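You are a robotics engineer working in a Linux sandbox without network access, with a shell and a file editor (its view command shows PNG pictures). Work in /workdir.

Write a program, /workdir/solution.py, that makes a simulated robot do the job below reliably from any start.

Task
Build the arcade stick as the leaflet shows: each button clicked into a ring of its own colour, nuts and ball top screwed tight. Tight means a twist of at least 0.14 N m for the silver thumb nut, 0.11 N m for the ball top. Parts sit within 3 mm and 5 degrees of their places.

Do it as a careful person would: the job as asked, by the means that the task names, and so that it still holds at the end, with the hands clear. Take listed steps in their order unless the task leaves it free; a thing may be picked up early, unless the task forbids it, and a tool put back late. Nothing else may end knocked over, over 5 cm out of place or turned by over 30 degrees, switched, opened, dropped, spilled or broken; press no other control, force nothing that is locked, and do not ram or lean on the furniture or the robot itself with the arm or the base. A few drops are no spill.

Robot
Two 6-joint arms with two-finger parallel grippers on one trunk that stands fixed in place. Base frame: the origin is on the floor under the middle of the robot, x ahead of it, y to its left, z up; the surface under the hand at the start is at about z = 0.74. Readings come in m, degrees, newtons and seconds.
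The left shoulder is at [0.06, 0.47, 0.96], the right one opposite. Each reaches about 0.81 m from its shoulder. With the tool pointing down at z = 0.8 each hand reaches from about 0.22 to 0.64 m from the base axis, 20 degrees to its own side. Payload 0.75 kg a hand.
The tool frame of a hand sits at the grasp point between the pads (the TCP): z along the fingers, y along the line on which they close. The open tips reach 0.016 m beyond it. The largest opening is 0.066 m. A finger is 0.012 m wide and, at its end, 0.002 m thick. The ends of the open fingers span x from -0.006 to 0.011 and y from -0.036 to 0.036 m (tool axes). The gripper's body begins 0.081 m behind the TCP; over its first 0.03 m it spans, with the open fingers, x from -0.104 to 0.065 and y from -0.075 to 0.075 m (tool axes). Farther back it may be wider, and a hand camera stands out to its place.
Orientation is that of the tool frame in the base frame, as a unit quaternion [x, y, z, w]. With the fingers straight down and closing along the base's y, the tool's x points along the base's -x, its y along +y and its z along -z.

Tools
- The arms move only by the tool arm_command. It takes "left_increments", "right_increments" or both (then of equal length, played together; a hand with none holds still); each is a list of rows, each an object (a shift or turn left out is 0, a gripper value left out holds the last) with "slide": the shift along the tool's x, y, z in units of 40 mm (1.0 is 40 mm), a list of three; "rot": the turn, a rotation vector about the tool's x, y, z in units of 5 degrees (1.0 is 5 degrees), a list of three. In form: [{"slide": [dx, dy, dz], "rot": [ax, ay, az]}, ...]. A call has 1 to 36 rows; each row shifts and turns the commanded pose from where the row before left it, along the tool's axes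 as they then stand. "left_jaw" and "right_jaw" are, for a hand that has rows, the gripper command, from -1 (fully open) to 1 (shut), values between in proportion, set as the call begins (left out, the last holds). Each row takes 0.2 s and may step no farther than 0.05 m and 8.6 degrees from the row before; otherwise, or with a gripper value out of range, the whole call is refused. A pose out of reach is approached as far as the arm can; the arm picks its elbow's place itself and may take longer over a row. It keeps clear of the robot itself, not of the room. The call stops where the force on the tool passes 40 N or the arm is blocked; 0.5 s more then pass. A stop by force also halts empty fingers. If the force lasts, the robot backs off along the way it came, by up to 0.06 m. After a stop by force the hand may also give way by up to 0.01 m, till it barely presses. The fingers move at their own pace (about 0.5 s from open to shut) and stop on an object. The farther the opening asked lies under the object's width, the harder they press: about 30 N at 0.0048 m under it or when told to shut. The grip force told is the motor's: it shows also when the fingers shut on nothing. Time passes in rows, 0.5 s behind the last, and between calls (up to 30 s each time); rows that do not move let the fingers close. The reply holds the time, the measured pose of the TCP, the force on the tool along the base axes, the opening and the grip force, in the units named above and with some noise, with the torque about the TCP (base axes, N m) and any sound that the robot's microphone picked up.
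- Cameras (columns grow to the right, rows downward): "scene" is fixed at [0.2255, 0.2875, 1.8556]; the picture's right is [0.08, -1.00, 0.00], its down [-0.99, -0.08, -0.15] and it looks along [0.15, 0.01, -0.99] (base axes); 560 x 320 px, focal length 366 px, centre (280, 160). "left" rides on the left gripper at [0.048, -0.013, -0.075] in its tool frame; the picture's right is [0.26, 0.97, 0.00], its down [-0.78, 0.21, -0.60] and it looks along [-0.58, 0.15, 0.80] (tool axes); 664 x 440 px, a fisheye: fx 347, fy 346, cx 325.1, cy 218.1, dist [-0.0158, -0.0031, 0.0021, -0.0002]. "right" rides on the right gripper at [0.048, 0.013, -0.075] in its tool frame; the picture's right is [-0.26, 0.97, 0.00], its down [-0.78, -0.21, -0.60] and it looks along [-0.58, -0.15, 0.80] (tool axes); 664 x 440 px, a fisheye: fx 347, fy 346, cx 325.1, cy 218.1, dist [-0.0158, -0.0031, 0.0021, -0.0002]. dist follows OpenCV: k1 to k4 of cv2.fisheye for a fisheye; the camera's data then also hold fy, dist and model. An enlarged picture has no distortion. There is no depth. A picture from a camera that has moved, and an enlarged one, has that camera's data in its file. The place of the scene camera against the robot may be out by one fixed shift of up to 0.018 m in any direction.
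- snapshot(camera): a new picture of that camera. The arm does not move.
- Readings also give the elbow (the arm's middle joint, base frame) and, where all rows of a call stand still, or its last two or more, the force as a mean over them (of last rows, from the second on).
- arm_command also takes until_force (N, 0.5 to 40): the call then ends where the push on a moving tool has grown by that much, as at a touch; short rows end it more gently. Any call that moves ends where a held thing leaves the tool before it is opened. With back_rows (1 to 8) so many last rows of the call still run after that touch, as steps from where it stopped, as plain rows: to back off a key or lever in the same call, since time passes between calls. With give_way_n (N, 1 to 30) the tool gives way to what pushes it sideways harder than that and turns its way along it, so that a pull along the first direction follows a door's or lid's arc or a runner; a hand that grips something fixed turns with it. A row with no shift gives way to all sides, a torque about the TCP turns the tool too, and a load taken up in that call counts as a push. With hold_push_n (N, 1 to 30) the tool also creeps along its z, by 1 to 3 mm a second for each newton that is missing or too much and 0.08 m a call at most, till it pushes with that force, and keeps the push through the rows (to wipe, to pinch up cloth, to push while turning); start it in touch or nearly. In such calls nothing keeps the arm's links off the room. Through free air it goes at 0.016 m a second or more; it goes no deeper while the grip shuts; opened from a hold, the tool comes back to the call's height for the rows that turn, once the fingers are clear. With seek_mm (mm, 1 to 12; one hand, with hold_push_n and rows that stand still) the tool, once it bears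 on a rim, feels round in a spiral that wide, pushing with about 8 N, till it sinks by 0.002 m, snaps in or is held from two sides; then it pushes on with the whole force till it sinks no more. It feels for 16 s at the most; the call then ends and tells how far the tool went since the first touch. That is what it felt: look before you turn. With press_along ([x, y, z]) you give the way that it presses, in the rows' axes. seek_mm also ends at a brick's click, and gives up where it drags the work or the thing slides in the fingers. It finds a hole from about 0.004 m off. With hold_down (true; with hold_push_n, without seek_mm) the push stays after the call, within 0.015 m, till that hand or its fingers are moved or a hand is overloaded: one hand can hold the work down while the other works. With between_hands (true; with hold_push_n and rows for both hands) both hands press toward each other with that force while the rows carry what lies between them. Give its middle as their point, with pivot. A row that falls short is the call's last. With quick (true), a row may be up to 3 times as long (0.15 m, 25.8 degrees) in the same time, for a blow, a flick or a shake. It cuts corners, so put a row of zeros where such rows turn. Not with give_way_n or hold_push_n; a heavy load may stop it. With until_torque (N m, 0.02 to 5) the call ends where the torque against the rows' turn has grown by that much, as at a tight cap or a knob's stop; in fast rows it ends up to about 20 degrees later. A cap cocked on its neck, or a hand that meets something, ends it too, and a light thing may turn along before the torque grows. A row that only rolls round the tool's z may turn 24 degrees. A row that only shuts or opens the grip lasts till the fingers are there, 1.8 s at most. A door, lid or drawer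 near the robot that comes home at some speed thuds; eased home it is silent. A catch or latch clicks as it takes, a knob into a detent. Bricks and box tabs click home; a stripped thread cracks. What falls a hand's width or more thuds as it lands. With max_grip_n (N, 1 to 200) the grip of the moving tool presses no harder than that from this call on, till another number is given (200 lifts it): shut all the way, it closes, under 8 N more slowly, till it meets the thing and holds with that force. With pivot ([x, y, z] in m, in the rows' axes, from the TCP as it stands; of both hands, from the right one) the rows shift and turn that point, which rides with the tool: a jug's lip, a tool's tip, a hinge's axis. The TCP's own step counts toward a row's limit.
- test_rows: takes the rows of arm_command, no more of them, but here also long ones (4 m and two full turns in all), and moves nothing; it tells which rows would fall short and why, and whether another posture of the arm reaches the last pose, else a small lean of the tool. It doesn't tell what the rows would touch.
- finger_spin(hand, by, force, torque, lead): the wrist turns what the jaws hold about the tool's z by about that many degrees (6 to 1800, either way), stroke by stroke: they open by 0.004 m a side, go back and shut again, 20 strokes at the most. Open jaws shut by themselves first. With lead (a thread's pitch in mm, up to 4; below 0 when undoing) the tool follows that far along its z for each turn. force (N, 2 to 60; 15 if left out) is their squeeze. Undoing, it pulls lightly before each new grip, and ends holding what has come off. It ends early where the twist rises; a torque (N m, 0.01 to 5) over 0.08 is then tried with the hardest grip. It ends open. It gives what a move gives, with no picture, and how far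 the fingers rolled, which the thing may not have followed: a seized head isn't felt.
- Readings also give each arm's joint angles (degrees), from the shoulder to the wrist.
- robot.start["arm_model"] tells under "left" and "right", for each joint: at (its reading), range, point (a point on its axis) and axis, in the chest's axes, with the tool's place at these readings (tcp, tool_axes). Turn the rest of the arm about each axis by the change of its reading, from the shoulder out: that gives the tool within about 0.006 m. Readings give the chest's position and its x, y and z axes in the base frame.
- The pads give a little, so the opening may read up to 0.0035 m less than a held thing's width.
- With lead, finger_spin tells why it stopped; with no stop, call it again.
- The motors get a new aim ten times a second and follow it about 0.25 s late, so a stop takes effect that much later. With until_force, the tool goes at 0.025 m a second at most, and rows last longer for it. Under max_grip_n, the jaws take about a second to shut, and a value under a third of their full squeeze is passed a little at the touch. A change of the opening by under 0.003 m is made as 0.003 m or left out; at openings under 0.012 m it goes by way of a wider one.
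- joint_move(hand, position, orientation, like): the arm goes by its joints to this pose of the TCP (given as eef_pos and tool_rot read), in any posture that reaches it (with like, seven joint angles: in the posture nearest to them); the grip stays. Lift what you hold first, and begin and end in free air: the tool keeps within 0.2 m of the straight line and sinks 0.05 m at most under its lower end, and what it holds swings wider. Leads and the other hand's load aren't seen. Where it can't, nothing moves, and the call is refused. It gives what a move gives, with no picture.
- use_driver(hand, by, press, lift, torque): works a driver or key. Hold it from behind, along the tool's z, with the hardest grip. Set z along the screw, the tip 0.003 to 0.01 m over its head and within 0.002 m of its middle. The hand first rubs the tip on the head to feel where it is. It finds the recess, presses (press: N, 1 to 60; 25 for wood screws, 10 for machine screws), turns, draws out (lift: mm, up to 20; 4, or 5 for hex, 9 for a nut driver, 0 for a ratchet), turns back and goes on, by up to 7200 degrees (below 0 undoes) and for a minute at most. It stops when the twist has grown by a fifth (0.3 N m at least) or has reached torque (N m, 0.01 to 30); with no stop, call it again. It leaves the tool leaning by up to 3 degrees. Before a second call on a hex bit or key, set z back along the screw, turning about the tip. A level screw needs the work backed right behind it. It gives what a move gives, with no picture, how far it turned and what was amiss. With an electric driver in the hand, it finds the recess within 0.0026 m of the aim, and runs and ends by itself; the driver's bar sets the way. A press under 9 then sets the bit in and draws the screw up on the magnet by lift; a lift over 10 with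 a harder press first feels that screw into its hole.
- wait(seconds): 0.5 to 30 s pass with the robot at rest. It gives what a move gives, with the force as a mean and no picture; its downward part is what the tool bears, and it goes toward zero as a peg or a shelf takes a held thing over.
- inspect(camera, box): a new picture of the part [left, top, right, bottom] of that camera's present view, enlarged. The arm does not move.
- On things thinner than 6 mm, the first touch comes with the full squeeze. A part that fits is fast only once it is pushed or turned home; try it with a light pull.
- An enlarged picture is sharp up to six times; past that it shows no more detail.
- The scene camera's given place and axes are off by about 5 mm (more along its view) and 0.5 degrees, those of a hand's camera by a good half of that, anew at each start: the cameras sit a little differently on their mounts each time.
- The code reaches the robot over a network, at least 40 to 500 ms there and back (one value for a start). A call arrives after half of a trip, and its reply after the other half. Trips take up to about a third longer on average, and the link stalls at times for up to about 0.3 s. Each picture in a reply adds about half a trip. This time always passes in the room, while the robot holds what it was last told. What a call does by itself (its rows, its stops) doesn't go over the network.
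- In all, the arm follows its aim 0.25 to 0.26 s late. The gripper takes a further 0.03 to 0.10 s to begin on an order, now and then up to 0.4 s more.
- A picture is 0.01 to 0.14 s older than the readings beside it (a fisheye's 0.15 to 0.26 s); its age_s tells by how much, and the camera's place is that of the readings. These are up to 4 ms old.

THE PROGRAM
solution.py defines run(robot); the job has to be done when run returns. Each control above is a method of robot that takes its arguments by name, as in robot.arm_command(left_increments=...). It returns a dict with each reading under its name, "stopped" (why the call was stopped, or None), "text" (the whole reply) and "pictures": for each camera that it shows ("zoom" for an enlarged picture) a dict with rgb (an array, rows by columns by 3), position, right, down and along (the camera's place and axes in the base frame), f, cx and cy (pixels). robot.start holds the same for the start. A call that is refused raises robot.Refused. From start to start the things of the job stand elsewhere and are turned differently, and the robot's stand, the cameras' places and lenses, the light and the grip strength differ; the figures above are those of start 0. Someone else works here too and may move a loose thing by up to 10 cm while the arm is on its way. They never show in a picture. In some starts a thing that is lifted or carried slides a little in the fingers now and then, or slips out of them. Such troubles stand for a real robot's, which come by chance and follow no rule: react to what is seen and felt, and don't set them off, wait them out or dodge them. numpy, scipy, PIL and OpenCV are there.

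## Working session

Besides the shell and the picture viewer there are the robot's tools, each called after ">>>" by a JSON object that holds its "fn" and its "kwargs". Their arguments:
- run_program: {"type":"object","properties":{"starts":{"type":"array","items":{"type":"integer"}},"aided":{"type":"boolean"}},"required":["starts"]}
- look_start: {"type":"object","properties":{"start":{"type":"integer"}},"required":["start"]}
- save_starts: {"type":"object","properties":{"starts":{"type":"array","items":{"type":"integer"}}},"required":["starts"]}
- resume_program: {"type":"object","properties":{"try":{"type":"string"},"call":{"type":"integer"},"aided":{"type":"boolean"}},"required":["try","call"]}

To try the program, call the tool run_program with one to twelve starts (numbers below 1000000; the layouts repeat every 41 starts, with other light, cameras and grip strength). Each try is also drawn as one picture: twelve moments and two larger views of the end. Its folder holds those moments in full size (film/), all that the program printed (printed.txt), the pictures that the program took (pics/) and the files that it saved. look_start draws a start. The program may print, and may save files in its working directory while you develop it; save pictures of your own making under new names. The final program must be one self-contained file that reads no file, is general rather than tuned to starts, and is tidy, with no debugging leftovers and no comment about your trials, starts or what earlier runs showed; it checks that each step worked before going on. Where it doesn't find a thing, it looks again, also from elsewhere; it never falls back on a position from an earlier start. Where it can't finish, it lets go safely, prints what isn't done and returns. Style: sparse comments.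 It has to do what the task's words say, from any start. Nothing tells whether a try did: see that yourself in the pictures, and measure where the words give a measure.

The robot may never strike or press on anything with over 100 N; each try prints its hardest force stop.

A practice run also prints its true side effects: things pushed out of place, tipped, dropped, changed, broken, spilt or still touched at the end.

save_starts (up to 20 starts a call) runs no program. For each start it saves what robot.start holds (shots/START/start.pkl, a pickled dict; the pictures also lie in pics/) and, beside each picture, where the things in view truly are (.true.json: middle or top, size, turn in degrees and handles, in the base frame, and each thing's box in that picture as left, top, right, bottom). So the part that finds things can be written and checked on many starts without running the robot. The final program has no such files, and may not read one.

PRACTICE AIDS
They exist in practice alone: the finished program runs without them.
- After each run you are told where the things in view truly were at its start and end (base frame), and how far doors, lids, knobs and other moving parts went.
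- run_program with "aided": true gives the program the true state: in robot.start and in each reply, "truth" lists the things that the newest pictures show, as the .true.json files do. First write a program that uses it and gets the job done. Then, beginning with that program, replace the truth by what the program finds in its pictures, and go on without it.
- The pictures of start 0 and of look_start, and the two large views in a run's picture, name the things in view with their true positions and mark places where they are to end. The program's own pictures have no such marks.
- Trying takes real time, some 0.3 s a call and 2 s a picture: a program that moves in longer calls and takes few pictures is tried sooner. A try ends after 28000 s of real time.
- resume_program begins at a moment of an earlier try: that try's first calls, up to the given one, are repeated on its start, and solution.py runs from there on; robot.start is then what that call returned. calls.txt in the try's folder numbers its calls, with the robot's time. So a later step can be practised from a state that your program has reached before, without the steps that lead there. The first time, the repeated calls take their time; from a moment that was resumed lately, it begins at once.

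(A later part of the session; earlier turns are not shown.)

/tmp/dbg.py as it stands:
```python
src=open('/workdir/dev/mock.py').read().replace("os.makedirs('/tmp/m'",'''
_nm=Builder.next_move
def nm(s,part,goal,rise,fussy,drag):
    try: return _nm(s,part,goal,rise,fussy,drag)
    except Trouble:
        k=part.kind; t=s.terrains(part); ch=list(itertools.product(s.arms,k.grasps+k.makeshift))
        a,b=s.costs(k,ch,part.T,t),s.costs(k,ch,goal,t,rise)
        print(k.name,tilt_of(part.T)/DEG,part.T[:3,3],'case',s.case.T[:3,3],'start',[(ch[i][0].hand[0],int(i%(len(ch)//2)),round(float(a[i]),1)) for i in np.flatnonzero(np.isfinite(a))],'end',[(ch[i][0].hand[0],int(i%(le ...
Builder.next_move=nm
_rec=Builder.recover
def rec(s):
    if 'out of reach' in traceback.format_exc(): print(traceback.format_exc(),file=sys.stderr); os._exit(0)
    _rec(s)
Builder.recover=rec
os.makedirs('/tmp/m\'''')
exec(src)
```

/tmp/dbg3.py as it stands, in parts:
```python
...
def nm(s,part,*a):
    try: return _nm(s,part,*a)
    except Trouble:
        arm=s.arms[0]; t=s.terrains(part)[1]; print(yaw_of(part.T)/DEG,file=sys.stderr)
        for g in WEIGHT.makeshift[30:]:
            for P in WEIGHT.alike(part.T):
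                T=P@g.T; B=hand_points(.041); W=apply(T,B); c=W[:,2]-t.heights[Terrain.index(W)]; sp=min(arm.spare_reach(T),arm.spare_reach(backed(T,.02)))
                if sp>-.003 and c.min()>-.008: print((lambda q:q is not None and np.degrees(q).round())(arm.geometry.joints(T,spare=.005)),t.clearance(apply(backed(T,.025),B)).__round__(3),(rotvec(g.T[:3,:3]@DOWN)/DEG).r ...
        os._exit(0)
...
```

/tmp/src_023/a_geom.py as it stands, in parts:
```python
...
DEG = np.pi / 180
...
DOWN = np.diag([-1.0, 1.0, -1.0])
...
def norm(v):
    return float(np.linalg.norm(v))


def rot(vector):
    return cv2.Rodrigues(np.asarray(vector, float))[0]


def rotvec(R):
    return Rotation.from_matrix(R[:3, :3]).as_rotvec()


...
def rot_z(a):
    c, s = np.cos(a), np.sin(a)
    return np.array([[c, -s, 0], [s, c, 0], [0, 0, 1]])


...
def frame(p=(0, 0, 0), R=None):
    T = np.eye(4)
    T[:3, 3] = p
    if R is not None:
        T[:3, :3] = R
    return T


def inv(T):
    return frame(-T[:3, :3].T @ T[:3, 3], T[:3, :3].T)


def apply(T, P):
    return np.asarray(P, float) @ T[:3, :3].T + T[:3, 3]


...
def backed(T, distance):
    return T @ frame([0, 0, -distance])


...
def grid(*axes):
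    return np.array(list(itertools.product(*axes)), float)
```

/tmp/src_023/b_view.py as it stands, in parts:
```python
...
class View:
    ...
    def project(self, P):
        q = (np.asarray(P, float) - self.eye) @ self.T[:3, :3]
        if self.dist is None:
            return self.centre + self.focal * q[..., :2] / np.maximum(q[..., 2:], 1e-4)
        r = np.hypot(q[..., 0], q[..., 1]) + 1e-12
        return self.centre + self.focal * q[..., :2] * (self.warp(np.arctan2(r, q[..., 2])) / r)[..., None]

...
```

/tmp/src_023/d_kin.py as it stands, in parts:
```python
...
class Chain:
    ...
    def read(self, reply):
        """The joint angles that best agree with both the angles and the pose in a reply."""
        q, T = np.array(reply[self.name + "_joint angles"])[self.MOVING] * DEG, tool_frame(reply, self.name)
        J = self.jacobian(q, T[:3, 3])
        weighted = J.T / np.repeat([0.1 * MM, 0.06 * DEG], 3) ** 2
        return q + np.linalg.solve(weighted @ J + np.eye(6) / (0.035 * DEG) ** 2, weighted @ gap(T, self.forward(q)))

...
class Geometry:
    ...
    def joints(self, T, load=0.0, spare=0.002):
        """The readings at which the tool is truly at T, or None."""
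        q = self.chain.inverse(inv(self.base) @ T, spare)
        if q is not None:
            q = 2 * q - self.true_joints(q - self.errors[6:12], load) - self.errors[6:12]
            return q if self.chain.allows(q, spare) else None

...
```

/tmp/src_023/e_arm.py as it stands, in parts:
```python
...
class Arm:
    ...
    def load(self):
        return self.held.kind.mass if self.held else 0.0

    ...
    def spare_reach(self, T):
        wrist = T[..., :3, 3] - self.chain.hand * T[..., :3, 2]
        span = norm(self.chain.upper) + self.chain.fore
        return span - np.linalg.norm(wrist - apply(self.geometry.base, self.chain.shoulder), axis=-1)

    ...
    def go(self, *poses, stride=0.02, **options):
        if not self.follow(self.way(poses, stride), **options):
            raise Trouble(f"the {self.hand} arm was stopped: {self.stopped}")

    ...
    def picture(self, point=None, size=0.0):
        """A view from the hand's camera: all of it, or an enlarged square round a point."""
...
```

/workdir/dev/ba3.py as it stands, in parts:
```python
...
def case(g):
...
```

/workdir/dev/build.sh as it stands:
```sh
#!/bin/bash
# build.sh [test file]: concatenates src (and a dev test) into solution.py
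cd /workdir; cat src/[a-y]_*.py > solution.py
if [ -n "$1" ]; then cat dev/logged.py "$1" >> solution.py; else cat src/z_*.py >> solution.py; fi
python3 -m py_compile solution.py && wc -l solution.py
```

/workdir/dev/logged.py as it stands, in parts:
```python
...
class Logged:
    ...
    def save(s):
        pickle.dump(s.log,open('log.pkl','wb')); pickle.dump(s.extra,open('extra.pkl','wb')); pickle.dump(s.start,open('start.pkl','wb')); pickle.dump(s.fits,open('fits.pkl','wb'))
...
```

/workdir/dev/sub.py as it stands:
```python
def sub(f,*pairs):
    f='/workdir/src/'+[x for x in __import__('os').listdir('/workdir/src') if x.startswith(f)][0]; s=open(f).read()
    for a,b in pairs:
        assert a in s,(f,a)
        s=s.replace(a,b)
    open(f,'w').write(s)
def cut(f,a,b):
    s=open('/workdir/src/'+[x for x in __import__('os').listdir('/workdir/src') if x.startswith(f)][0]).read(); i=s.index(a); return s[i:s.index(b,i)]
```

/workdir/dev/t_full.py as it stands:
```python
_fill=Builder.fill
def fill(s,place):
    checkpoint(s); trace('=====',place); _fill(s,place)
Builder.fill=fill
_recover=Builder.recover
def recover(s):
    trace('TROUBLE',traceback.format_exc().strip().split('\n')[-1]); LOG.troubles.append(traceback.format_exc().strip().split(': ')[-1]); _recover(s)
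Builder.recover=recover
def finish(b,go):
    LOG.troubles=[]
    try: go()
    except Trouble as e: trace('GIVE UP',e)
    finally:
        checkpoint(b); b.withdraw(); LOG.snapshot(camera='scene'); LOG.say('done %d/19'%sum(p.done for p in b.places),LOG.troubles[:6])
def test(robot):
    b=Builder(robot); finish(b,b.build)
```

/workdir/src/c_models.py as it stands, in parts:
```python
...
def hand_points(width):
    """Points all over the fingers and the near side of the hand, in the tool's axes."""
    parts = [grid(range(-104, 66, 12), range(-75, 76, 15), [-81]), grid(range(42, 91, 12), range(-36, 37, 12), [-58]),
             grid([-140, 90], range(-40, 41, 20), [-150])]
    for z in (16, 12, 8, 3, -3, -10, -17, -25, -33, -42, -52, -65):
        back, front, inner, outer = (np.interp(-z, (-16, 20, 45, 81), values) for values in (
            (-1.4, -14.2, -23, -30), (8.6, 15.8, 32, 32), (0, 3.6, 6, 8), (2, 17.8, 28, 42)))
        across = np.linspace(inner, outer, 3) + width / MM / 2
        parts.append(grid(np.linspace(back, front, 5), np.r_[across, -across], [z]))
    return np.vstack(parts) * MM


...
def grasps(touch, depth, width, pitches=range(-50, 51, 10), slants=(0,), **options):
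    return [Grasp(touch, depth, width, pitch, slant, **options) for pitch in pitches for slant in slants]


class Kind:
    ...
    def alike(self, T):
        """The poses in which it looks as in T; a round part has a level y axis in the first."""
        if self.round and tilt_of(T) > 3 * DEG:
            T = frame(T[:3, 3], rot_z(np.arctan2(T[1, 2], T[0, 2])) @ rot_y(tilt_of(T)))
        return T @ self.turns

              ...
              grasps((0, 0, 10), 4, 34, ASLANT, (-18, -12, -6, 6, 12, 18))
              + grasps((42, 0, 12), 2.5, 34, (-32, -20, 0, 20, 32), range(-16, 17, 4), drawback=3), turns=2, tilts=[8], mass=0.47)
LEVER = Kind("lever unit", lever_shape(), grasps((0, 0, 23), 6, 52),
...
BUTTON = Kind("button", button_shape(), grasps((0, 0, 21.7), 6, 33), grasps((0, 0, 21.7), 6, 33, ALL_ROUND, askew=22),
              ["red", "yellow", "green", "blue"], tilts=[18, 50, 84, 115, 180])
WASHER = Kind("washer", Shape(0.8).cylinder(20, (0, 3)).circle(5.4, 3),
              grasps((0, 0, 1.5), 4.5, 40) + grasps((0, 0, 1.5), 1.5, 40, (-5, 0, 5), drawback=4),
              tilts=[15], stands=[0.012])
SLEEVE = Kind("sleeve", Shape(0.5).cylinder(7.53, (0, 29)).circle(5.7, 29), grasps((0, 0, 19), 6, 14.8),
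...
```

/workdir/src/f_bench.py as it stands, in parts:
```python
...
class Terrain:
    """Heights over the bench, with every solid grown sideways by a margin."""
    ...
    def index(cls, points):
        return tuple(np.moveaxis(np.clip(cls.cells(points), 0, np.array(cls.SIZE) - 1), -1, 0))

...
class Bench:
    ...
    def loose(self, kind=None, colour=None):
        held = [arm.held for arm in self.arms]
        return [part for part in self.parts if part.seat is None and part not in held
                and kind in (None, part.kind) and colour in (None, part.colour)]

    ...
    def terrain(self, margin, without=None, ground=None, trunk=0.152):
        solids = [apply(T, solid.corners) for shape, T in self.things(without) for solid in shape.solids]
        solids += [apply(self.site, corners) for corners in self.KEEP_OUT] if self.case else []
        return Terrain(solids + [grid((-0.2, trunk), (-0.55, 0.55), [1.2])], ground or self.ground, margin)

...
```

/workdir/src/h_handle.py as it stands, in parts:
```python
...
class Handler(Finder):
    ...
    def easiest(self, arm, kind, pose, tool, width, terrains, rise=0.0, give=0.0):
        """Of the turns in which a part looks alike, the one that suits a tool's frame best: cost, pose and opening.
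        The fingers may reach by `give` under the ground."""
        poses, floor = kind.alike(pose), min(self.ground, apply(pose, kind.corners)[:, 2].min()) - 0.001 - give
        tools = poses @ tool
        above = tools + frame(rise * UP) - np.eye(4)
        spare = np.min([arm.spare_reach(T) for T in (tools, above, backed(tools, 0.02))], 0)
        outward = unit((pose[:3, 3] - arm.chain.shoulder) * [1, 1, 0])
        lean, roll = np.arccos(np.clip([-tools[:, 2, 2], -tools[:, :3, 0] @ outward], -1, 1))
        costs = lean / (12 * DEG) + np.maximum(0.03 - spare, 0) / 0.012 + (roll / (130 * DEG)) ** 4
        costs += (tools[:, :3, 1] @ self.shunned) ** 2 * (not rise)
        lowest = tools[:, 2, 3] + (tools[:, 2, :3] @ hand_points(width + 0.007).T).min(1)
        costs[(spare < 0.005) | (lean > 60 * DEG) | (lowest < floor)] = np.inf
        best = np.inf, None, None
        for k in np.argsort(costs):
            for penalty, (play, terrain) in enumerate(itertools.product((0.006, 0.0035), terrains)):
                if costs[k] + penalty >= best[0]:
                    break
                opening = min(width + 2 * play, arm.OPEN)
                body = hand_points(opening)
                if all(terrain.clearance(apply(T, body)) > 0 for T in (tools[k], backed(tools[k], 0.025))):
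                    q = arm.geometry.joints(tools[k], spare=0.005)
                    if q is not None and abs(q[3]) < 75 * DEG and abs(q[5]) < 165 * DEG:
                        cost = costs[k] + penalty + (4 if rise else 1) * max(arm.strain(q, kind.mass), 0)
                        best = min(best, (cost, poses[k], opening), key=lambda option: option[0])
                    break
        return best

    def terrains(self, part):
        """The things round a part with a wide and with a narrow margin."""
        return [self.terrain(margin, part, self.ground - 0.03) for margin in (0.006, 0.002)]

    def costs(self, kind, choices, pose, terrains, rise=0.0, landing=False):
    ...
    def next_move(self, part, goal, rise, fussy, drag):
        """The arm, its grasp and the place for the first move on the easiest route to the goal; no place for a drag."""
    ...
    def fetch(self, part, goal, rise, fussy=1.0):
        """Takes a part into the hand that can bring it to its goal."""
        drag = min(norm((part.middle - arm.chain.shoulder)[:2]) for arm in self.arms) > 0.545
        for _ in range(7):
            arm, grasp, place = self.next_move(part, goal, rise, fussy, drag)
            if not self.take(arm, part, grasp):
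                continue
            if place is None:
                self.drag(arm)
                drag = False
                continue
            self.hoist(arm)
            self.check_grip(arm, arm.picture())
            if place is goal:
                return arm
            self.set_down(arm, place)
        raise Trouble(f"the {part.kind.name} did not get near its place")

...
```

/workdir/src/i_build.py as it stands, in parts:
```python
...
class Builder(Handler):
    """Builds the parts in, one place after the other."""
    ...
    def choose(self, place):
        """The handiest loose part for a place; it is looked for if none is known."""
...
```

```bash
cd /workdir; cat dev/logged.py; cat dev/mock.py; cat dev/state.py
```

```text
import pickle, time, traceback
np.set_printoptions(precision=4, suppress=True, linewidth=170)
_U=np.array([1e3,1e3,1e3,57.296,57.296,57.296])
def trace(*a):
    """dev only: logs a line; a Fit is shown against the pose after it, and drawn if a view and a shape follow"""
    out=[]; a=list(a)
    while a:
        x=a.pop(0)
        if isinstance(x,Fit):
            T0=a.pop(0); out.append('%.2f/%d %s'%(x.score,x.count,(gap(x.T,T0)*_U).round(1)))
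            if a and isinstance(a[0],View):
                v,sh=a.pop(0),a.pop(0); out.append('pic%d'%LOG.pics)
                LOG.fits.append(dict(tag=out[0],call=LOG.pics,T=x.T,T0=T0,cam=v.T,score=x.score,uv=visible_edges(v,sh,x.T)[1].astype('f4'),posture=v.posture,what=str(out[1]),**({'tool':v.blockers[0][1]} if v.blockers else {})))
        elif isinstance(x,np.ndarray) and x.shape==(6,): out.append(str((x*_U).round(1)))
        elif isinstance(x,float): out.append('%.4g'%x)
        elif x!='' if isinstance(x,str) else True: out.append(str(x))
    print('%4d %4.0fs'%(len(LOG.log),LOG.time),*out)
class Logged:
    def __init__(s,robot):
        s.robot=robot; s.start=robot.start; s.Refused=robot.Refused; s.log=[]; s.extra={}; s.fits=[]; s.time=0; s.pics=0; s.first=0; s.truth=robot.start.get('truth')
    def __getattr__(s,name):
        def call(**k):
            r=getattr(s.robot,name)(**k)
            s.log.append((name,k,{a:b for a,b in r.items() if a not in('pictures',)},{c:{a:b for a,b in p.items() if a!='rgb'} for c,p in r.get('pictures',{}).items()}))
            s.text=r['text']; s.time=r.get('time',s.time); s.truth=r.get('truth',s.truth)
            if r.get('pictures'): s.pics=len(s.log)
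            odd={a:b for a,b in r.items() if b and not a.startswith(('left_','right_','chest','left joints','right joints')) and a not in('pictures','text','time','truth','arm_model')}
            if odd: trace('   >',name,odd)
            return r
        return call
    def save(s):
        pickle.dump(s.log,open('log.pkl','wb')); pickle.dump(s.extra,open('extra.pkl','wb')); pickle.dump(s.start,open('start.pkl','wb')); pickle.dump(s.fits,open('fits.pkl','wb'))
class _P(pickle.Pickler):
    def persistent_id(s,o):
        if o is LOG: return 'LOG'
        if isinstance(o,(type,Kind,Shape)) : return next((k for k,v in globals().items() if v is o),None)
class _Q(pickle.Unpickler):
    def persistent_load(s,k): return globals()[k]
def checkpoint(*state):
    _P(open('state%d.pkl'%(len(LOG.log)+LOG.first),'wb')).dump(state); trace('checkpoint',len(LOG.log)+LOG.first)
def restore(run,call):
    LOG.first=call; return _Q(open('/workdir/runs/%s/state%d.pkl'%(run,call),'rb')).load()
def run(robot):
    import sys
    r=Logged(robot); t=time.time(); out=sys.stdout; sys.stdout=open('log.txt','w',buffering=1); r.say=lambda *a:print(*a,file=out)
    globals()['LOG']=r
    try: test(r)
    except Exception: print(traceback.format_exc()); r.say(traceback.format_exc()[-300:])
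    finally: sys.stdout=out; r.save(); print('real %.0f s, sim %.0f s'%(time.time()-t,r.time))
KINDS={'steel weight':WEIGHT,'encoder board':BOARD,'lever unit':LEVER,'button panel':PANEL,'dust washer':WASHER,'shaft sleeve':SLEEVE,'silver thumb nut':NUT,'arcade button':BUTTON,'ball top':BALL}
def true_parts(truth,shift=np.zeros(3)):
    out=[]
    for t in truth:
        k=next((v for n,v in KINDS.items() if n in t['name']),None)
        if k is None: continue
        yaw=(t['yaw']+90*(k is PANEL))*DEG
        p=Part(k,frame(np.array(t['centre'])-k.height/2*UP+shift,rot_z(0 if k.round else yaw)),t['name'].split()[0] if k is BUTTON else None); p.tilt=t['tilt']; out.append(p)
    return out
"""Kinematic stand-in for the robot with blind fits, to catch slips in the code before a real try."""
import sys,pickle,numpy as np,os
from scipy.spatial.transform import Rotation
exec(compile(open('/workdir/solution.py').read(),'solution.py','exec'))
class Mock:
    Refused=RuntimeError
    def __init__(s,n):
        s.start=pickle.load(open(f'/workdir/runs/011_start{n}/start.pkl','rb')); s.T={h:tool_frame(s.start,h) for h in HANDS}; s.M={h:inv(s.T[h])@camera_frame(s.start['pictures'][h]) for h in HANDS}; s.t=0; s.w={h:.066 for h in HANDS}
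    def reply(s):
        r={k:v for k,v in s.start.items() if k not in('pictures','arm_model')}; r.update(stopped=None,text='',time=s.t)
        for h in HANDS: r[h+'_eef_pos']=s.T[h][:3,3].tolist(); r[h+'_tool_rot']=Rotation.from_matrix(s.T[h][:3,:3]).as_quat().tolist(); r[h+'_gripper_width']=s.w[h]; r[h+'_joint angles']=np.insert(Chain(s.start,h).inverse(s.T[h])/DEG,2,0).tolist()
        return r
    def arm_command(s,**k):
        s.t+=.6
        for h in HANDS:
            if h+'_jaw' in k: s.w[h]=(1-k[h+'_jaw'])*.033 or WIDTH[0]
            for w in k.get(h+'_increments',[]): s.T[h]=s.T[h]@frame(np.array(w.get('slide',[0,0,0]))*.04,rot(np.array(w.get('rot',[0,0,0]))*5*DEG)); s.t+=.2
        return s.reply()
    def snapshot(s,camera,key=None):
        p=dict(s.start['pictures'][camera])
        if camera in HANDS: C=s.T[camera]@s.M[camera]; p.update(position=C[:3,3],right=C[:3,0],down=C[:3,1],along=C[:3,2])
        return {'pictures':{key or camera:p},'text':''}
    def inspect(s,camera,box): return s.snapshot(camera,'zoom')
    def __getattr__(s,n): return lambda **k: s.reply()
m=Mock(int(sys.argv[1])); WIDTH=[.02]
PC=np.array([t['centre'] for t in m.start['truth'] if t['name']=='button panel'][0])+[.035,-.3,-.022]
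def fit_shape(view,shape,T,cov,reach,prior=None): return Fit(T,np.diag([1e8]*3+[1e6]*3),.9,300)
def best_fit(view,shape,starts,*a): return fit_shape(view,shape,starts[0],0,0)
Plan.best_places=lambda s,shape,poses,span,count=3:[frame(PC) if shape is CASE else poses[len(poses)//2]]
if "Handler" in globals(): _take=Handler.take
def take(s,arm,part,g): WIDTH[0]=g.width-.001; return _take(s,arm,part,g)
if "Handler" in globals(): Handler.take=take
if "Handler" in globals(): Handler.sink=lambda s,arm,pose,level,free:(arm.go(pose@inv(arm.grip)),0.)[1]
Arm.LOAD_FRICTION=Arm.LOAD_FRICTION*0; Arm.FRICTION=Arm.FRICTION*1e-3; Arm.DROOP=Arm.DROOP*0
rng=np.random.default_rng(1)
def survey(s,enough,near,distance):
    if not s.parts:
        s.parts=true_parts(m.start['truth'],s.site[:3,3]-PC); s.levels[:]=s.ground-.008; cx,cy=np.meshgrid(np.arange(-.15,.18,.001),np.arange(-.44,.44,.001)); s.levels[Terrain.index(s.site[:3,3]+np.stack([cx,cy,0*cx],-1))]=s.ground
        for p in s.parts:
            if p.tilt>10: p.T=p.kind.resting(np.r_[p.middle[:2],s.ground-.008],rot_z(1.)@rot_y(p.tilt*DEG))
        for k,c in ((BUTTON,'blue'),(BUTTON,'blue'),(BUTTON,'green'),(BUTTON,'green'),(BUTTON,'red'),(BUTTON,'red'),(BUTTON,'yellow'),(BALL,'red'),(SLEEVE,None),(NUT,None),(WASHER,None)):
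            if len(s.loose(k,c))<min(COUNTS[k],2) or k is NUT and len(s.loose(k))<4: s.parts.append(Part(k,frame(next(p for p in (apply(s.site,[rng.uniform(-.14,.17),rng.uniform(-.43,-.17),-.002]) for _ in range(999)) if all(norm((p-o.middle)[:2])>.05 for o in s.parts))),c))
Finder.survey=survey; Finder.notice=lambda s,arm,sure=None:None
def rings(s):
    for p,c in zip(s.places[8:16],'red red yellow yellow green green blue blue'.split()): p.colour=c
Builder.read_rings=rings
_st=Builder.stroke
def stroke(s,arm,place,end): return _st(s,arm,place,end) or place.turned>1800*DEG
Builder.stroke=stroke
_sc=Builder.screw
def screw(s,place): WIDTH[0]=place.kind.grasps[0].width-.001; _sc(s,place)
Builder.screw=screw
_r=Mock.reply
Mock.reply=lambda s:dict(_r(s),heard='snap' if s.w['left']<.0125 or s.w['right']<.0125 else '')
checkpoint=lambda *a:None
os.makedirs('/tmp/m'+sys.argv[1],exist_ok=True); os.chdir('/tmp/m'+sys.argv[1]); run(m)
"""exec this: st(run,call) gives the checkpointed Builder under the present sources"""
import glob as _g
for _f in sorted(_g.glob('/workdir/src/[a-y]_*.py'))+['/workdir/dev/logged.py']: exec(compile(open(_f).read(),_f,'exec'))
class _L: log=[];fits=[];time=0;pics=0;first=0; Refused=RuntimeError
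LOG=_L()
def st(run,call=None):
    if call is None: call=max(int(f.split('state')[-1][:-4]) for f in _g.glob('/workdir/runs/%s/state*.pkl'%run))
    return restore(run,call)[0]
def calls(run): return sorted(int(f.split('state')[-1][:-4]) for f in _g.glob('/workdir/runs/%s/state*.pkl'%run))
def show_parts(b):
    print('case',b.case.T[:3,3].round(3)); print('; '.join('%s %s %s t%.0f'%(p.kind.name,p.colour or '',p.middle.round(3),tilt_of(p.T)/DEG) for p in b.loose()))
def levelmap(b,places=()):
    L=b.levels; im=np.zeros(L.shape+(3,),'u1'); im[np.abs(L-b.ground)<.003]=(90,120,200); im[np.abs(L-b.ground+.008)<.003]=(90,170,110)
    H=b.terrain(0.001).heights; im[H>b.ground+.002]=(230,200,120)
    for T in places: cv2.circle(im,tuple(int(v) for v in Terrain.cells(T[:3,3])[::-1]),2,(255,0,0),-1)
    return im[150:550,250:1000][::-1,::-1]
```

```bash
cd /workdir; python3 - <<'E'
exec(open('/workdir/dev/sub.py').read())
sub('h_',('''        drag = min(norm((part.middle - arm.chain.shoulder)[:2]) for arm in self.arms) > 0.545
        for _ in range(7):
            arm, grasp, place = self.next_move(part, goal, rise, fussy, drag)
''','''        before = np.inf
        for _ in range(9):
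            away = min(norm((part.middle - arm.chain.shoulder)[:2]) for arm in self.arms)
            arm, grasp, place = self.next_move(part, goal, rise, fussy, 0.545 < away < before - 0.015)
'''),('''                self.drag(arm)
                drag = False
''','''                self.drag(arm)
                before = away
'''))
sub('c_',('''grasps((42, 0, 12), 2.5, 34, (-32, -20, 0, 20, 32), range(-16, 17, 4), drawback=3)''','''grasps((44, 0, 12), 2.5, 34, (-34, -26, -18, 0, 18, 26, 34), range(-15, 16, 3), drawback=3)'''))
E
dev/build.sh dev/t_full.py; (timeout 300 python3 /tmp/dbg3.py 18 2>&1 | tail -30 | cut -c1-170) & (timeout 300 python3 /tmp/dbg.py 6 2>&1 | tail -3 | cut -c1-170; grep "route\|drag" /tmp/m6/log.txt | head -8 | cut -c1-150); wait
```

```text
2214 solution.py
96.0
False 0.039 [-12. -26.   3.] spare -0.002 clear -0.005 low 0.0043 [ 0.09  -0.036 -0.058] [0.573 0.314 0.793]
False 0.028 [ -9. -26.   2.] spare 0.007 clear -0.007 low 0.0049 [ 0.09  -0.036 -0.058] [0.571 0.314 0.791]
False 0.026 [ -6. -18.   1.] spare 0.004 clear 0.003 low 0.0063 [ 0.0242 -0.0436 -0.033 ] [0.571 0.239 0.802]
[ 20.  67.  35.  18.  74. -69.] 0.024 [ -3. -18.   0.] spare 0.013 clear -0.006 low 0.0070 [ 0.019  -0.0403 -0.025 ] [0.573 0.231 0.793]
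False 0.022 [3. 0. 0.] spare 0.000 clear -0.003 low 0.0088 [-0.0072 -0.0403 -0.025 ] [0.573 0.194 0.796]
False 0.039 [9. 0. 0.] spare 0.000 clear -0.003 low 0.0073 [-0.0131  0.037  -0.017 ] [0.572 0.308 0.796]
[ 10.  65.  39.  21.  83. 104.] 0.024 [12. 18.  2.] spare 0.015 clear -0.007 low 0.0056 [-0.0131  0.037  -0.017 ] [0.571 0.316 0.792]
False 0.041 [15. 18.  2.] spare 0.004 clear -0.005 low 0.0049 [-0.0131  0.037  -0.017 ] [0.573 0.317 0.794]
done 19/19 []
real 63 s, sim 1435 s
  37   44s route board left [  0. -20.   0.] [0.633 0.435 0.753] [0.475 0.139 0.759] 2.079
  60   72s route drag [ 0. 20.  0.] [0.   0.   0.01] [0.602 0.099 0.75 ] 6.844
  66   81s drag 9 [0.599 0.105 0.772] [0.582 0.183 0.772] 0.6507 0.6039
  67   84s dragged [ 0.  -0.   0.1 -0.  -0.   0. ] 0.033
  71   89s route drag [  0. -10.   0.] [0.   0.   0.01] [0.585 0.177 0.752] 2.631
  77   97s drag 25 [0.585 0.177 0.775] [0.552 0.388 0.775] 0.6013 0.5
  78  103s dragged [ 0.  -0.   0.1 -0.  -0.   0. ] 0.033
  82  108s route weight left [0. 0. 0.] [0.552 0.388 0.753] [0.408 0.14  0.756] 1.065
```

```bash
cd /workdir; python3 - <<'E'
exec(open('/workdir/dev/sub.py').read())
sub('h_',('''            for penalty, (play, terrain) in enumerate(itertools.product((0.006, 0.0035), terrains)):
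''','''            for penalty, play, terrain in leeways:
'''),('''    def terrains(self, part):
        """The things round a part with a wide and with a narrow margin."""
        return [self.terrain(margin, part, self.ground - 0.03) for margin in (0.006, 0.002)]
''','''    def leeways(self, part):
        """Ever tighter ways for the fingers round a part: the cost, the fingers' play, and the things to keep off."""
        wide, narrow, bare = (self.terrain(margin, part, self.ground - 0.03) for margin in (0.006, 0.002, 0))
        return (0, 0.006, wide), (1, 0.006, narrow), (2, 0.0035, wide), (3, 0.0035, narrow), (10, 0.0025, bare)
'''),('terrains','leeways'))
E
grep -n "terrains" src/*.py; sed -i 's/s.terrains(part)\[1\]/s.leeways(part)[1][2]/' /tmp/dbg3.py; sed -i 's/s.terrains(part)/s.leeways(part)/' /tmp/dbg.py
dev/build.sh dev/t_full.py; (timeout 400 python3 /tmp/dbg.py 18 2>&1 | tail -30 | cut -c1-170; grep "route\|drag" /tmp/m18/log.txt | head -8 | cut -c1-150) & (timeout 400 python3 /tmp/dbg.py 14 2>&1 | tail -3 | cut -c1-170; grep "route\|drag" /tmp/m14/log.txt | head -8 | cut -c1-150); wait
```

```text
2215 solution.py
washer 0.0 [0.6204 0.0777 0.7583] case [0.4904 0.2777 0.7488] start [] end [('l', 1, 3.4), ('l', 2, 2.5), ('l', 3, 1.7), ('l', 4, 0.8), ('l', 5, 0.0), ('l', 6, 0.8), ('l'
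  37   41s route board left [  0. -20.   0.] [0.67  0.472 0.747] [0.524 0.238 0.757] 4.572
  60   68s route drag [ -6. -15.   1.] [0.     0.     0.0109] [0.609 0.252 0.747] 15.5
  66   75s drag 20 [0.611 0.252 0.772] [0.602 0.435 0.772] 0.6099 0.5426
  67   80s dragged [ 0.1  0.  -0.   0.  -0.   0. ] 0.033
  71   85s route weight left [0. 0. 0.] [0.601 0.434 0.749] [0.458 0.238 0.753] 3.133
  98  113s route lever unit left [0. 0. 0.] [0.581 0.563 0.746] [0.49  0.356 0.753] 0.1107
 122  139s route panel left [  0.   0. -40.] [0.455 0.578 0.769] [0.49  0.278 0.799] 0.03312
 144  164s route nut left [  0. -15.   0.] [0.556 0.071 0.747] [0.424 0.394 0.809] 6.055
done 19/19 []
real 85 s, sim 1369 s
  37   41s route board left [  0. -10.   0.] [0.654 0.361 0.744] [0.474 0.039 0.757] 2.717
  60   68s route drag [6. 0. 0.] [0.     0.     0.0109] [0.591 0.189 0.748] 3.824
  66   76s drag 13 [0.587 0.188 0.767] [0.548 0.275 0.767] 0.5981 0.5291
  67   79s dragged [-0.2  0.1 -0.2  0.   0.  -0. ] 0.033
  71   84s route weight left [0. 0. 0.] [0.55  0.277 0.744] [0.407 0.04  0.754] 6.328
  97  115s route lever unit left [0. 0. 0.] [0.548 0.384 0.747] [0.441 0.158 0.754] 0.02571
 121  140s route panel left [  0.   0. -40.] [0.405 0.38  0.77 ] [0.44 0.08 0.8 ] 0.001471
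 143  164s route nut right [0. 0. 0.] [ 0.512 -0.14   0.748] [ 0.308 -0.002  0.748] relay 49 3
```

```bash
cd /workdir; cat > /tmp/dbg4.py <<'E'
src=open('/workdir/dev/mock.py').read().replace("os.makedirs('/tmp/m'",'''
_fill=Builder.fill
def fl(s,place):
    if place.kind is not WASHER:
        p=s.choose(place) if place.kind is not BUTTON else s.loose(BUTTON)[0]; p.seat=place.seat; p.T=s.case.T@p.seat; place.part=p; place.done=True; return
    part=s.loose(WASHER)[0]; t=s.leeways(part)[1][2]; out=[]
    for arm in s.arms:
      for g in WASHER.grasps:
        for P in WASHER.alike(part.T):
            T=P@g.T; B=hand_points(.047); W=apply(T,B); c=W[:,2]-t.heights[Terrain.index(W)]; sp=min(arm.spare_reach(T),arm.spare_reach(backed(T,.02)))
            if sp>-.003: out.append((c.min(),arm.hand,(lambda q:q is not None and np.degrees(q).round())(arm.geometry.joints(T,spare=.005)),(rotvec(g.T[:3,:3]@DOWN)/DEG).round(),'spare %.3f clear %.3f low %.4f'%(sp,c.min(),W[:,2].min()-part.T[2,3]),B[c.argmin()],apply(inv(s.case.T),W[c.argmin()]).round(3)))
    for o in sorted(out,key=lambda o:-o[0])[:14]: print(*o[1:],file=sys.stderr)
    os._exit(0)
Builder.fill=fl
os.makedirs('/tmp/m\'''')
exec(src)
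E
python3 /tmp/dbg4.py 18 2>&1 | cut -c1-170
python3 - <<'E'
import pickle,numpy as np
for n in range(20):
    import glob,json
    f=glob.glob(f'/workdir/shots/{n}/pics/*scene.true.json') or glob.glob(f'/workdir/shots/{n}/*scene.true.json')
    t=json.load(open(f[0])); t=t if isinstance(t,list) else t.get('things',t)
    p=[x for x in t if x['name']=='button panel'][0]['centre']; w=np.array(p[:2])+[.165,-.5]
    print(n,np.round(p[:2],3),w.round(3),'L %.3f R %.3f'%(np.hypot(*(w-[.06,.47])),np.hypot(*(w-[.06,-.47]))))
E
```

```text
left False [ 0. 40.  0.] spare -0.001 clear 0.037 low -0.0045 [-0.0014  0.0235  0.016 ] [ 0.135 -0.223  0.005]
left False [  0. -40.   0.] spare -0.003 clear 0.036 low -0.0059 [0.0086 0.0235 0.016 ] [ 0.122 -0.178  0.004]
left False [ 0. 50.  0.] spare 0.009 clear 0.021 low -0.0206 [-0.104 -0.075 -0.081] [-0.024 -0.164 -0.011]
left False [  0. -50.   0.] spare 0.008 clear 0.021 low -0.0209 [ 0.09  -0.036 -0.058] [ 0.033 -0.263 -0.011]
left False [  0. -30.   0.] spare 0.002 clear 0.006 low -0.0054 [ 0.064  0.075 -0.081] [ 0.03  -0.125  0.06 ]
left [ 39.  67.  38. -16.  48.  31.] [  0. -30.   0.] spare 0.017 clear -0.002 low -0.0054 [ 0.052  0.06  -0.081] [ 0.059 -0.119  0.066]
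left [ 43.  66.  44. -38.  45.  64.] [  0. -40.   0.] spare 0.024 clear -0.012 low -0.0059 [ 0.064  0.075 -0.081] [ 0.023 -0.125  0.042]
left False [ 0. 30.  0.] spare 0.006 clear -0.016 low -0.0043 [-0.104 -0.075 -0.081] [-0.009 -0.125  0.038]
left [ 40.  61.  55. -32.  31.  47.] [  0. -40.   0.] spare 0.044 clear -0.017 low -0.0059 [ 0.032   0.0593 -0.065 ] [ 0.076 -0.124  0.051]
left False [ 0. 30.  0.] spare -0.001 clear -0.026 low -0.0043 [-0.104  0.075 -0.081] [ 0.021 -0.086  0.038]
left False [ 0. 30.  0.] spare 0.017 clear -0.026 low -0.0043 [-0.104  0.03  -0.081] [ 0.035 -0.095  0.038]
left [ 33.  64.  45.   9.  42. 163.] [ 0. 30.  0.] spare 0.027 clear -0.026 low -0.0043 [-0.104  0.    -0.081] [ 0.032 -0.102  0.038]
left [  36.   63.   46.   -5.   41. -171.] [ 0. 30.  0.] spare 0.028 clear -0.026 low -0.0043 [-0.104 -0.045 -0.081] [ 0.032 -0.092  0.038]
left [  39.   66.   41.  -16.   46. -148.] [ 0. 30.  0.] spare 0.021 clear -0.026 low -0.0043 [-0.104 -0.075 -0.081] [ 0.015 -0.092  0.038]
0 [0.405 0.628] [0.57  0.128] L 0.614 R 0.786
1 [0.405 0.628] [0.57  0.128] L 0.614 R 0.786
2 [0.405 0.578] [0.57  0.078] L 0.643 R 0.749
3 [0.405 0.378] [ 0.57  -0.122] L 0.781 R 0.617
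4 [0.405 0.378] [ 0.57  -0.122] L 0.781 R 0.617
5 [0.405 0.578] [0.57  0.078] L 0.643 R 0.749
6 [0.405 0.478] [ 0.57  -0.022] L 0.709 R 0.679
7 [0.355 0.528] [0.52  0.028] L 0.638 R 0.678
8 [0.355 0.428] [ 0.52  -0.072] L 0.711 R 0.608
9 [0.405 0.478] [ 0.57  -0.022] L 0.709 R 0.679
10 [0.405 0.578] [0.57  0.078] L 0.643 R 0.749
11 [0.405 0.428] [ 0.57  -0.072] L 0.744 R 0.647
12 [0.405 0.378] [ 0.57  -0.122] L 0.781 R 0.617
13 [0.405 0.378] [ 0.57  -0.122] L 0.781 R 0.617
14 [0.405 0.378] [ 0.57  -0.122] L 0.781 R 0.617
15 [0.405 0.578] [0.57  0.078] L 0.643 R 0.749
16 [0.405 0.578] [0.57  0.078] L 0.643 R 0.749
17 [0.405 0.578] [0.57  0.078] L 0.643 R 0.749
18 [0.455 0.578] [0.62  0.078] L 0.684 R 0.784
19 [0.405 0.528] [0.57  0.028] L 0.675 R 0.713
```

```bash
cd /workdir; ls runs/023_start0/film | head -20; python3 -c "
from PIL import Image; import glob
f=sorted(glob.glob('runs/023_start0/film/*')); print([Image.open(x).size for x in f][:3])"; ls runs/023_start0 | grep -v state
```

```text
00_0s.png
01_51s.png
02_119s.png
03_173s.png
04_273s.png
05_428s.png
06_649s.png
07_842s.png
08_1037s.png
09_1211s.png
10_1491s.png
11_1722s.png
[(640, 400), (640, 400), (640, 400)]
calls.txt
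extra.pkl
film
film.png
fits.pkl
log.pkl
log.txt
pics
printed.txt
solution.py
start.pkl
```

```bash
cd /workdir; python3 - <<'E'
from PIL import Image; import glob
f=sorted(glob.glob('runs/023_start0/film/*'))
im=Image.new('RGB',(1280,800))
for k,i in enumerate((1,3,6,9)): im.paste(Image.open(f[i]),(640*(k%2),400*(k//2)))
im.save('pics/v.png')
E
```

```text
(no output)
```

View /workdir/pics/v.png

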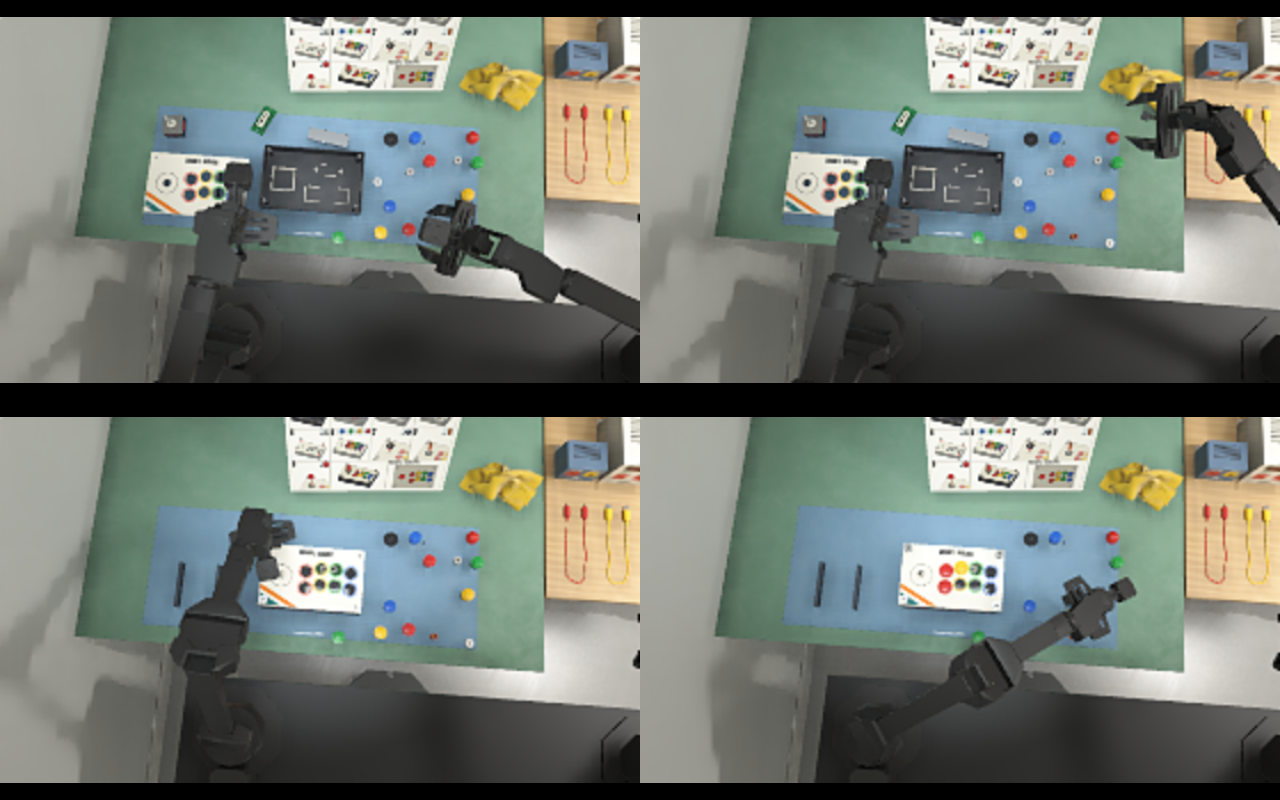

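```bash
cd /workdir; python3 - <<'E'
from PIL import Image; import glob
f=sorted(glob.glob('runs/023_start0/film/*'))
im=Image.new('RGB',(1500,500))
for k,(i,c) in enumerate(((9,(455,210)),(3,(535,122)),(1,(455,240)))):
    im.paste(Image.open(f[i]).crop((c[0]-62,c[1]-62,c[0]+63,c[1]+63)).resize((500,500),Image.LANCZOS).point(lambda v:int(255*(v/255)**0.55)),(500*k,0))
im.save('pics/v.png')
E
```

```text
(no output)
```

View /workdir/pics/v.png

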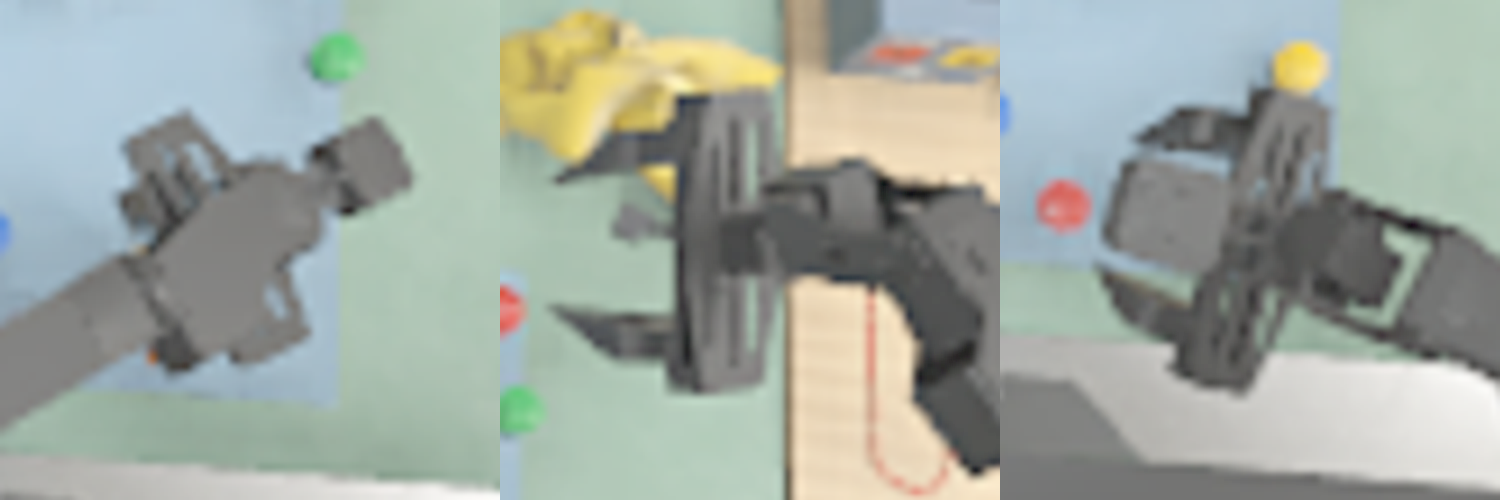

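```bash
cd /workdir; python3 - <<'E'
exec(open('/workdir/dev/sub.py').read())
sub('c_',('''    parts = [grid(range(-104, 66, 12), range(-75, 76, 15), [-81]), grid(range(42, 91, 12), range(-36, 37, 12), [-58]),
             grid([-140, 90], range(-40, 41, 20), [-150])]
''','''    parts = [grid(range(-36, 49, 12), range(-75, 76, 15), [-81]), grid(range(-104, 66, 12), range(-33, 34, 11), [-81]),
             grid(range(42, 91, 12), range(-36, 37, 12), [-58]), grid([-140, 90], range(-40, 41, 20), [-150])]
'''),('''              tilts=[15], stands=[0.012])''','''              turns=48, tilts=[15], stands=[0.012])'''))
E
dev/build.sh dev/t_full.py; python3 /tmp/dbg4.py 18 2>&1 | head -12| cut -c1-170;  (timeout 400 python3 /tmp/dbg.py 18 2>&1 | tail -30 | cut -c1-170; grep "route\|drag" /tmp/m18/log.txt | grep -v "button\|nut" | cut -c1-150)
```

```text
2215 solution.py
left False [ 0. 40.  0.] spare 0.013 clear 0.037 low -0.0045 [-0.0014  0.0235  0.016 ] [ 0.133 -0.224  0.005]
left False [ 0. 40.  0.] spare -0.001 clear 0.037 low -0.0045 [-0.0014  0.0235  0.016 ] [ 0.136 -0.223  0.005]
left False [  0. -40.   0.] spare 0.011 clear 0.036 low -0.0059 [0.0086 0.0235 0.016 ] [ 0.125 -0.177  0.004]
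left False [ 0. 50.  0.] spare 0.027 clear 0.021 low -0.0206 [-0.104 -0.033 -0.081] [-0.013 -0.185 -0.011]
left False [ 0. 50.  0.] spare 0.008 clear 0.021 low -0.0206 [-0.104 -0.033 -0.081] [-0.013 -0.204 -0.011]
left False [  0. -50.   0.] spare 0.025 clear 0.021 low -0.0209 [ 0.09  -0.036 -0.058] [ 0.026 -0.25  -0.011]
left False [  0. -50.   0.] spare 0.007 clear 0.021 low -0.0209 [ 0.09  -0.036 -0.058] [ 0.033 -0.263 -0.011]
left False [  0. -30.   0.] spare 0.002 clear 0.012 low -0.0054 [ 0.024  0.075 -0.081] [ 0.065 -0.125  0.08 ]
left False [ 0. 30.  0.] spare 0.006 clear 0.010 low -0.0043 [-0.024 -0.075 -0.081] [ 0.061 -0.125  0.078]
left [  39.   66.   41.  -16.   46. -148.] [ 0. 30.  0.] spare 0.021 clear 0.004 low -0.0043 [-0.036 -0.075 -0.081] [ 0.072 -0.107  0.072]
left False [ 0. 30.  0.] spare 0.014 clear 0.004 low -0.0043 [-0.036 -0.075 -0.081] [ 0.061 -0.115  0.072]
left [  43.   66.   45.  -39.   44. -115.] [ 0. 40.  0.] spare 0.027 clear 0.003 low -0.0045 [-0.036 -0.075 -0.081] [ 0.041 -0.125  0.057]
ball top 0.0 [0.6487 0.0359 0.747 ] case [0.4902 0.2772 0.7489] start [] end [('l', 0, 4.3), ('l', 1, 3.3), ('l', 2, 2.5), ('l', 3, 1.7), ('l', 4, 0.8), ('l', 5, 0.0), ('
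  37   40s route board left [  0. -20.   0.] [0.67  0.471 0.747] [0.524 0.237 0.757] 4.551
  60   67s route drag [ -3. -18.   0.] [0.044  0.     0.0124] [0.609 0.251 0.747] 19.17
  66   74s drag 23 [0.615 0.209 0.775] [0.607 0.425 0.775] 0.6255 0.5566
  67   80s dragged [ 0.1  0.  -0.   0.  -0.   0. ] 0.033
  71   85s route weight left [0. 0. 0.] [0.602 0.467 0.749] [0.457 0.237 0.753] 2.274
  99  124s route lever unit left [0. 0. 0.] [0.581 0.562 0.746] [0.49  0.355 0.753] 0.1107
 123  149s route panel left [  0.   0. -40.] [0.455 0.577 0.769] [0.49  0.277 0.799] 0.03299
 878 1032s route washer left [  0. -30.   0.] [0.62  0.077 0.758] [0.49  0.355 0.809] 7.115
 899 1054s route sleeve right [0. 0. 0.] [ 0.502 -0.104  0.746] [0.311 0.003 0.739] relay 49 3.192
 916 1078s route sleeve left [0. 0. 0.] [0.311 0.003 0.739] [0.49  0.355 0.806] 3.504e-08
```

```bash
cd /workdir; python3 - <<'E'
import numpy as np,glob,json
for n in range(20):
    T={}
    for f in glob.glob(f'/workdir/shots/{n}/pics/*.true.json')+glob.glob(f'/workdir/shots/{n}/*.true.json'):
        t=json.load(open(f)); t=t if isinstance(t,list) else t.get('things',t)
        for x in t:
            c=x.get('centre') or x.get('middle') or x.get('top')
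            if c: T[(x['name'],tuple(np.round(c,3)))]=c
    r=sorted(((min(np.hypot(c[0]-.06,c[1]-.47),np.hypot(c[0]-.06,c[1]+.47)),k[0][:14],k[1][:2]) for k,c in T.items() if any(w in k[0] for w in('nut','button','ball','sleeve','washer','board','lever','weight'))),reverse=True)
    print(n,len(r),' | '.join('%.3f %s %.2f,%.2f'%(a,b,*c) for a,b,c in r[:3]))
E
```

```text
0 16 0.639 red arcade but 0.52,0.02 | 0.626 silver thumb n 0.53,-0.05 | 0.614 dust washer 0.57,0.13
1 16 0.699 green arcade b 0.59,0.01 | 0.656 silver thumb n 0.53,-0.01 | 0.651 shaft sleeve 0.56,0.06
2 16 0.643 dust washer 0.57,0.08 | 0.604 silver thumb n 0.56,-0.13 | 0.602 silver thumb n 0.51,0.07
3 16 0.648 steel weight 0.60,0.12 | 0.617 dust washer 0.57,-0.12 | 0.568 blue arcade bu 0.58,-0.24
4 16 0.631 steel weight 0.60,0.14 | 0.617 dust washer 0.57,-0.12 | 0.565 encoder board 0.59,0.28
5 16 0.700 encoder board 0.76,0.53 | 0.679 yellow arcade  0.56,0.01 | 0.643 dust washer 0.57,0.08
6 16 0.679 dust washer 0.57,-0.02 | 0.656 steel weight 0.60,0.10 | 0.648 shaft sleeve 0.60,-0.11
7 16 0.638 dust washer 0.52,0.03 | 0.587 green arcade b 0.46,0.04 | 0.568 silver thumb n 0.41,-0.02
8 16 0.618 steel weight 0.54,0.09 | 0.608 dust washer 0.52,-0.07 | 0.589 silver thumb n 0.55,-0.14
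9 16 0.679 dust washer 0.57,-0.02 | 0.650 silver thumb n 0.58,-0.09 | 0.631 steel weight 0.59,0.13
10 16 0.684 red arcade but 0.58,0.03 | 0.643 dust washer 0.57,0.08 | 0.636 green arcade b 0.51,0.02
11 16 0.647 dust washer 0.57,-0.07 | 0.597 steel weight 0.59,0.20 | 0.561 green arcade b 0.59,-0.30
12 16 0.644 steel weight 0.59,0.11 | 0.617 dust washer 0.57,-0.12 | 0.605 shaft sleeve 0.60,-0.19
13 16 0.617 dust washer 0.57,-0.12 | 0.617 steel weight 0.58,0.13 | 0.611 encoder board 0.64,0.29
14 16 0.617 dust washer 0.57,-0.12 | 0.604 encoder board 0.65,0.36 | 0.602 shaft sleeve 0.59,-0.19
15 16 0.643 dust washer 0.57,0.08 | 0.632 shaft sleeve 0.53,-0.05 | 0.617 silver thumb n 0.48,0.02
16 16 0.643 dust washer 0.57,0.08 | 0.628 shaft sleeve 0.59,-0.14 | 0.595 yellow arcade  0.52,-0.09
17 16 0.712 shaft sleeve 0.60,-0.00 | 0.643 dust washer 0.57,0.08 | 0.608 silver thumb n 0.48,-0.03
18 16 0.684 dust washer 0.62,0.08 | 0.661 red arcade but 0.57,-0.04 | 0.637 silver thumb n 0.56,0.07
19 16 0.675 dust washer 0.57,0.03 | 0.667 silver thumb n 0.56,-0.03 | 0.633 silver thumb n 0.63,-0.20
```

```bash
cd /workdir; cat > dev/t_hand.py <<'E'
def test(robot):
    b=Builder(robot); L,R=b.arms
    R.go(frame([0.36,-0.12,0.95],DOWN))
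    for k,turn in enumerate((0,90)):
        R.go(frame([0.36,-0.12,0.95],rot_z(turn*DEG)@DOWN))
        T=frame([0.36,0.14,0.98],rot([-50*DEG,0,0])@rot_z(-90*DEG)@DOWN)
        L.go(T)
        v=L.picture(apply(R.T,[0,0,-.07]),0.3)
        im=np.ascontiguousarray((255*(v.rgb/255.)**.6).astype('u1')) if hasattr(v,'rgb') else None
        LOG.extra[k]=dict(uv=v.project(apply(R.T,hand_points(R.width))),T=R.T,cam=v.T)
E
dev/build.sh dev/t_hand.py; sed -n 1,60p src/b_view.py | grep -n "self\.\w* *=" | head
```

```text
2209 solution.py
28:        self.rgb = np.asarray(picture["rgb"])
29:        self.T = T
30:        self.blockers = list(blockers)
31:        self.size = np.array(self.rgb.shape[1::-1])
32:        self.focal = np.array([picture["f"], picture.get("fy", picture["f"])], float)
33:        self.centre = np.array([picture["cx"], picture["cy"]], float) - 0.5
34:        self.dist = np.asarray(picture["dist"], float) if picture.get("model") == "fisheye" else None
35:        self.blurs = {}
```

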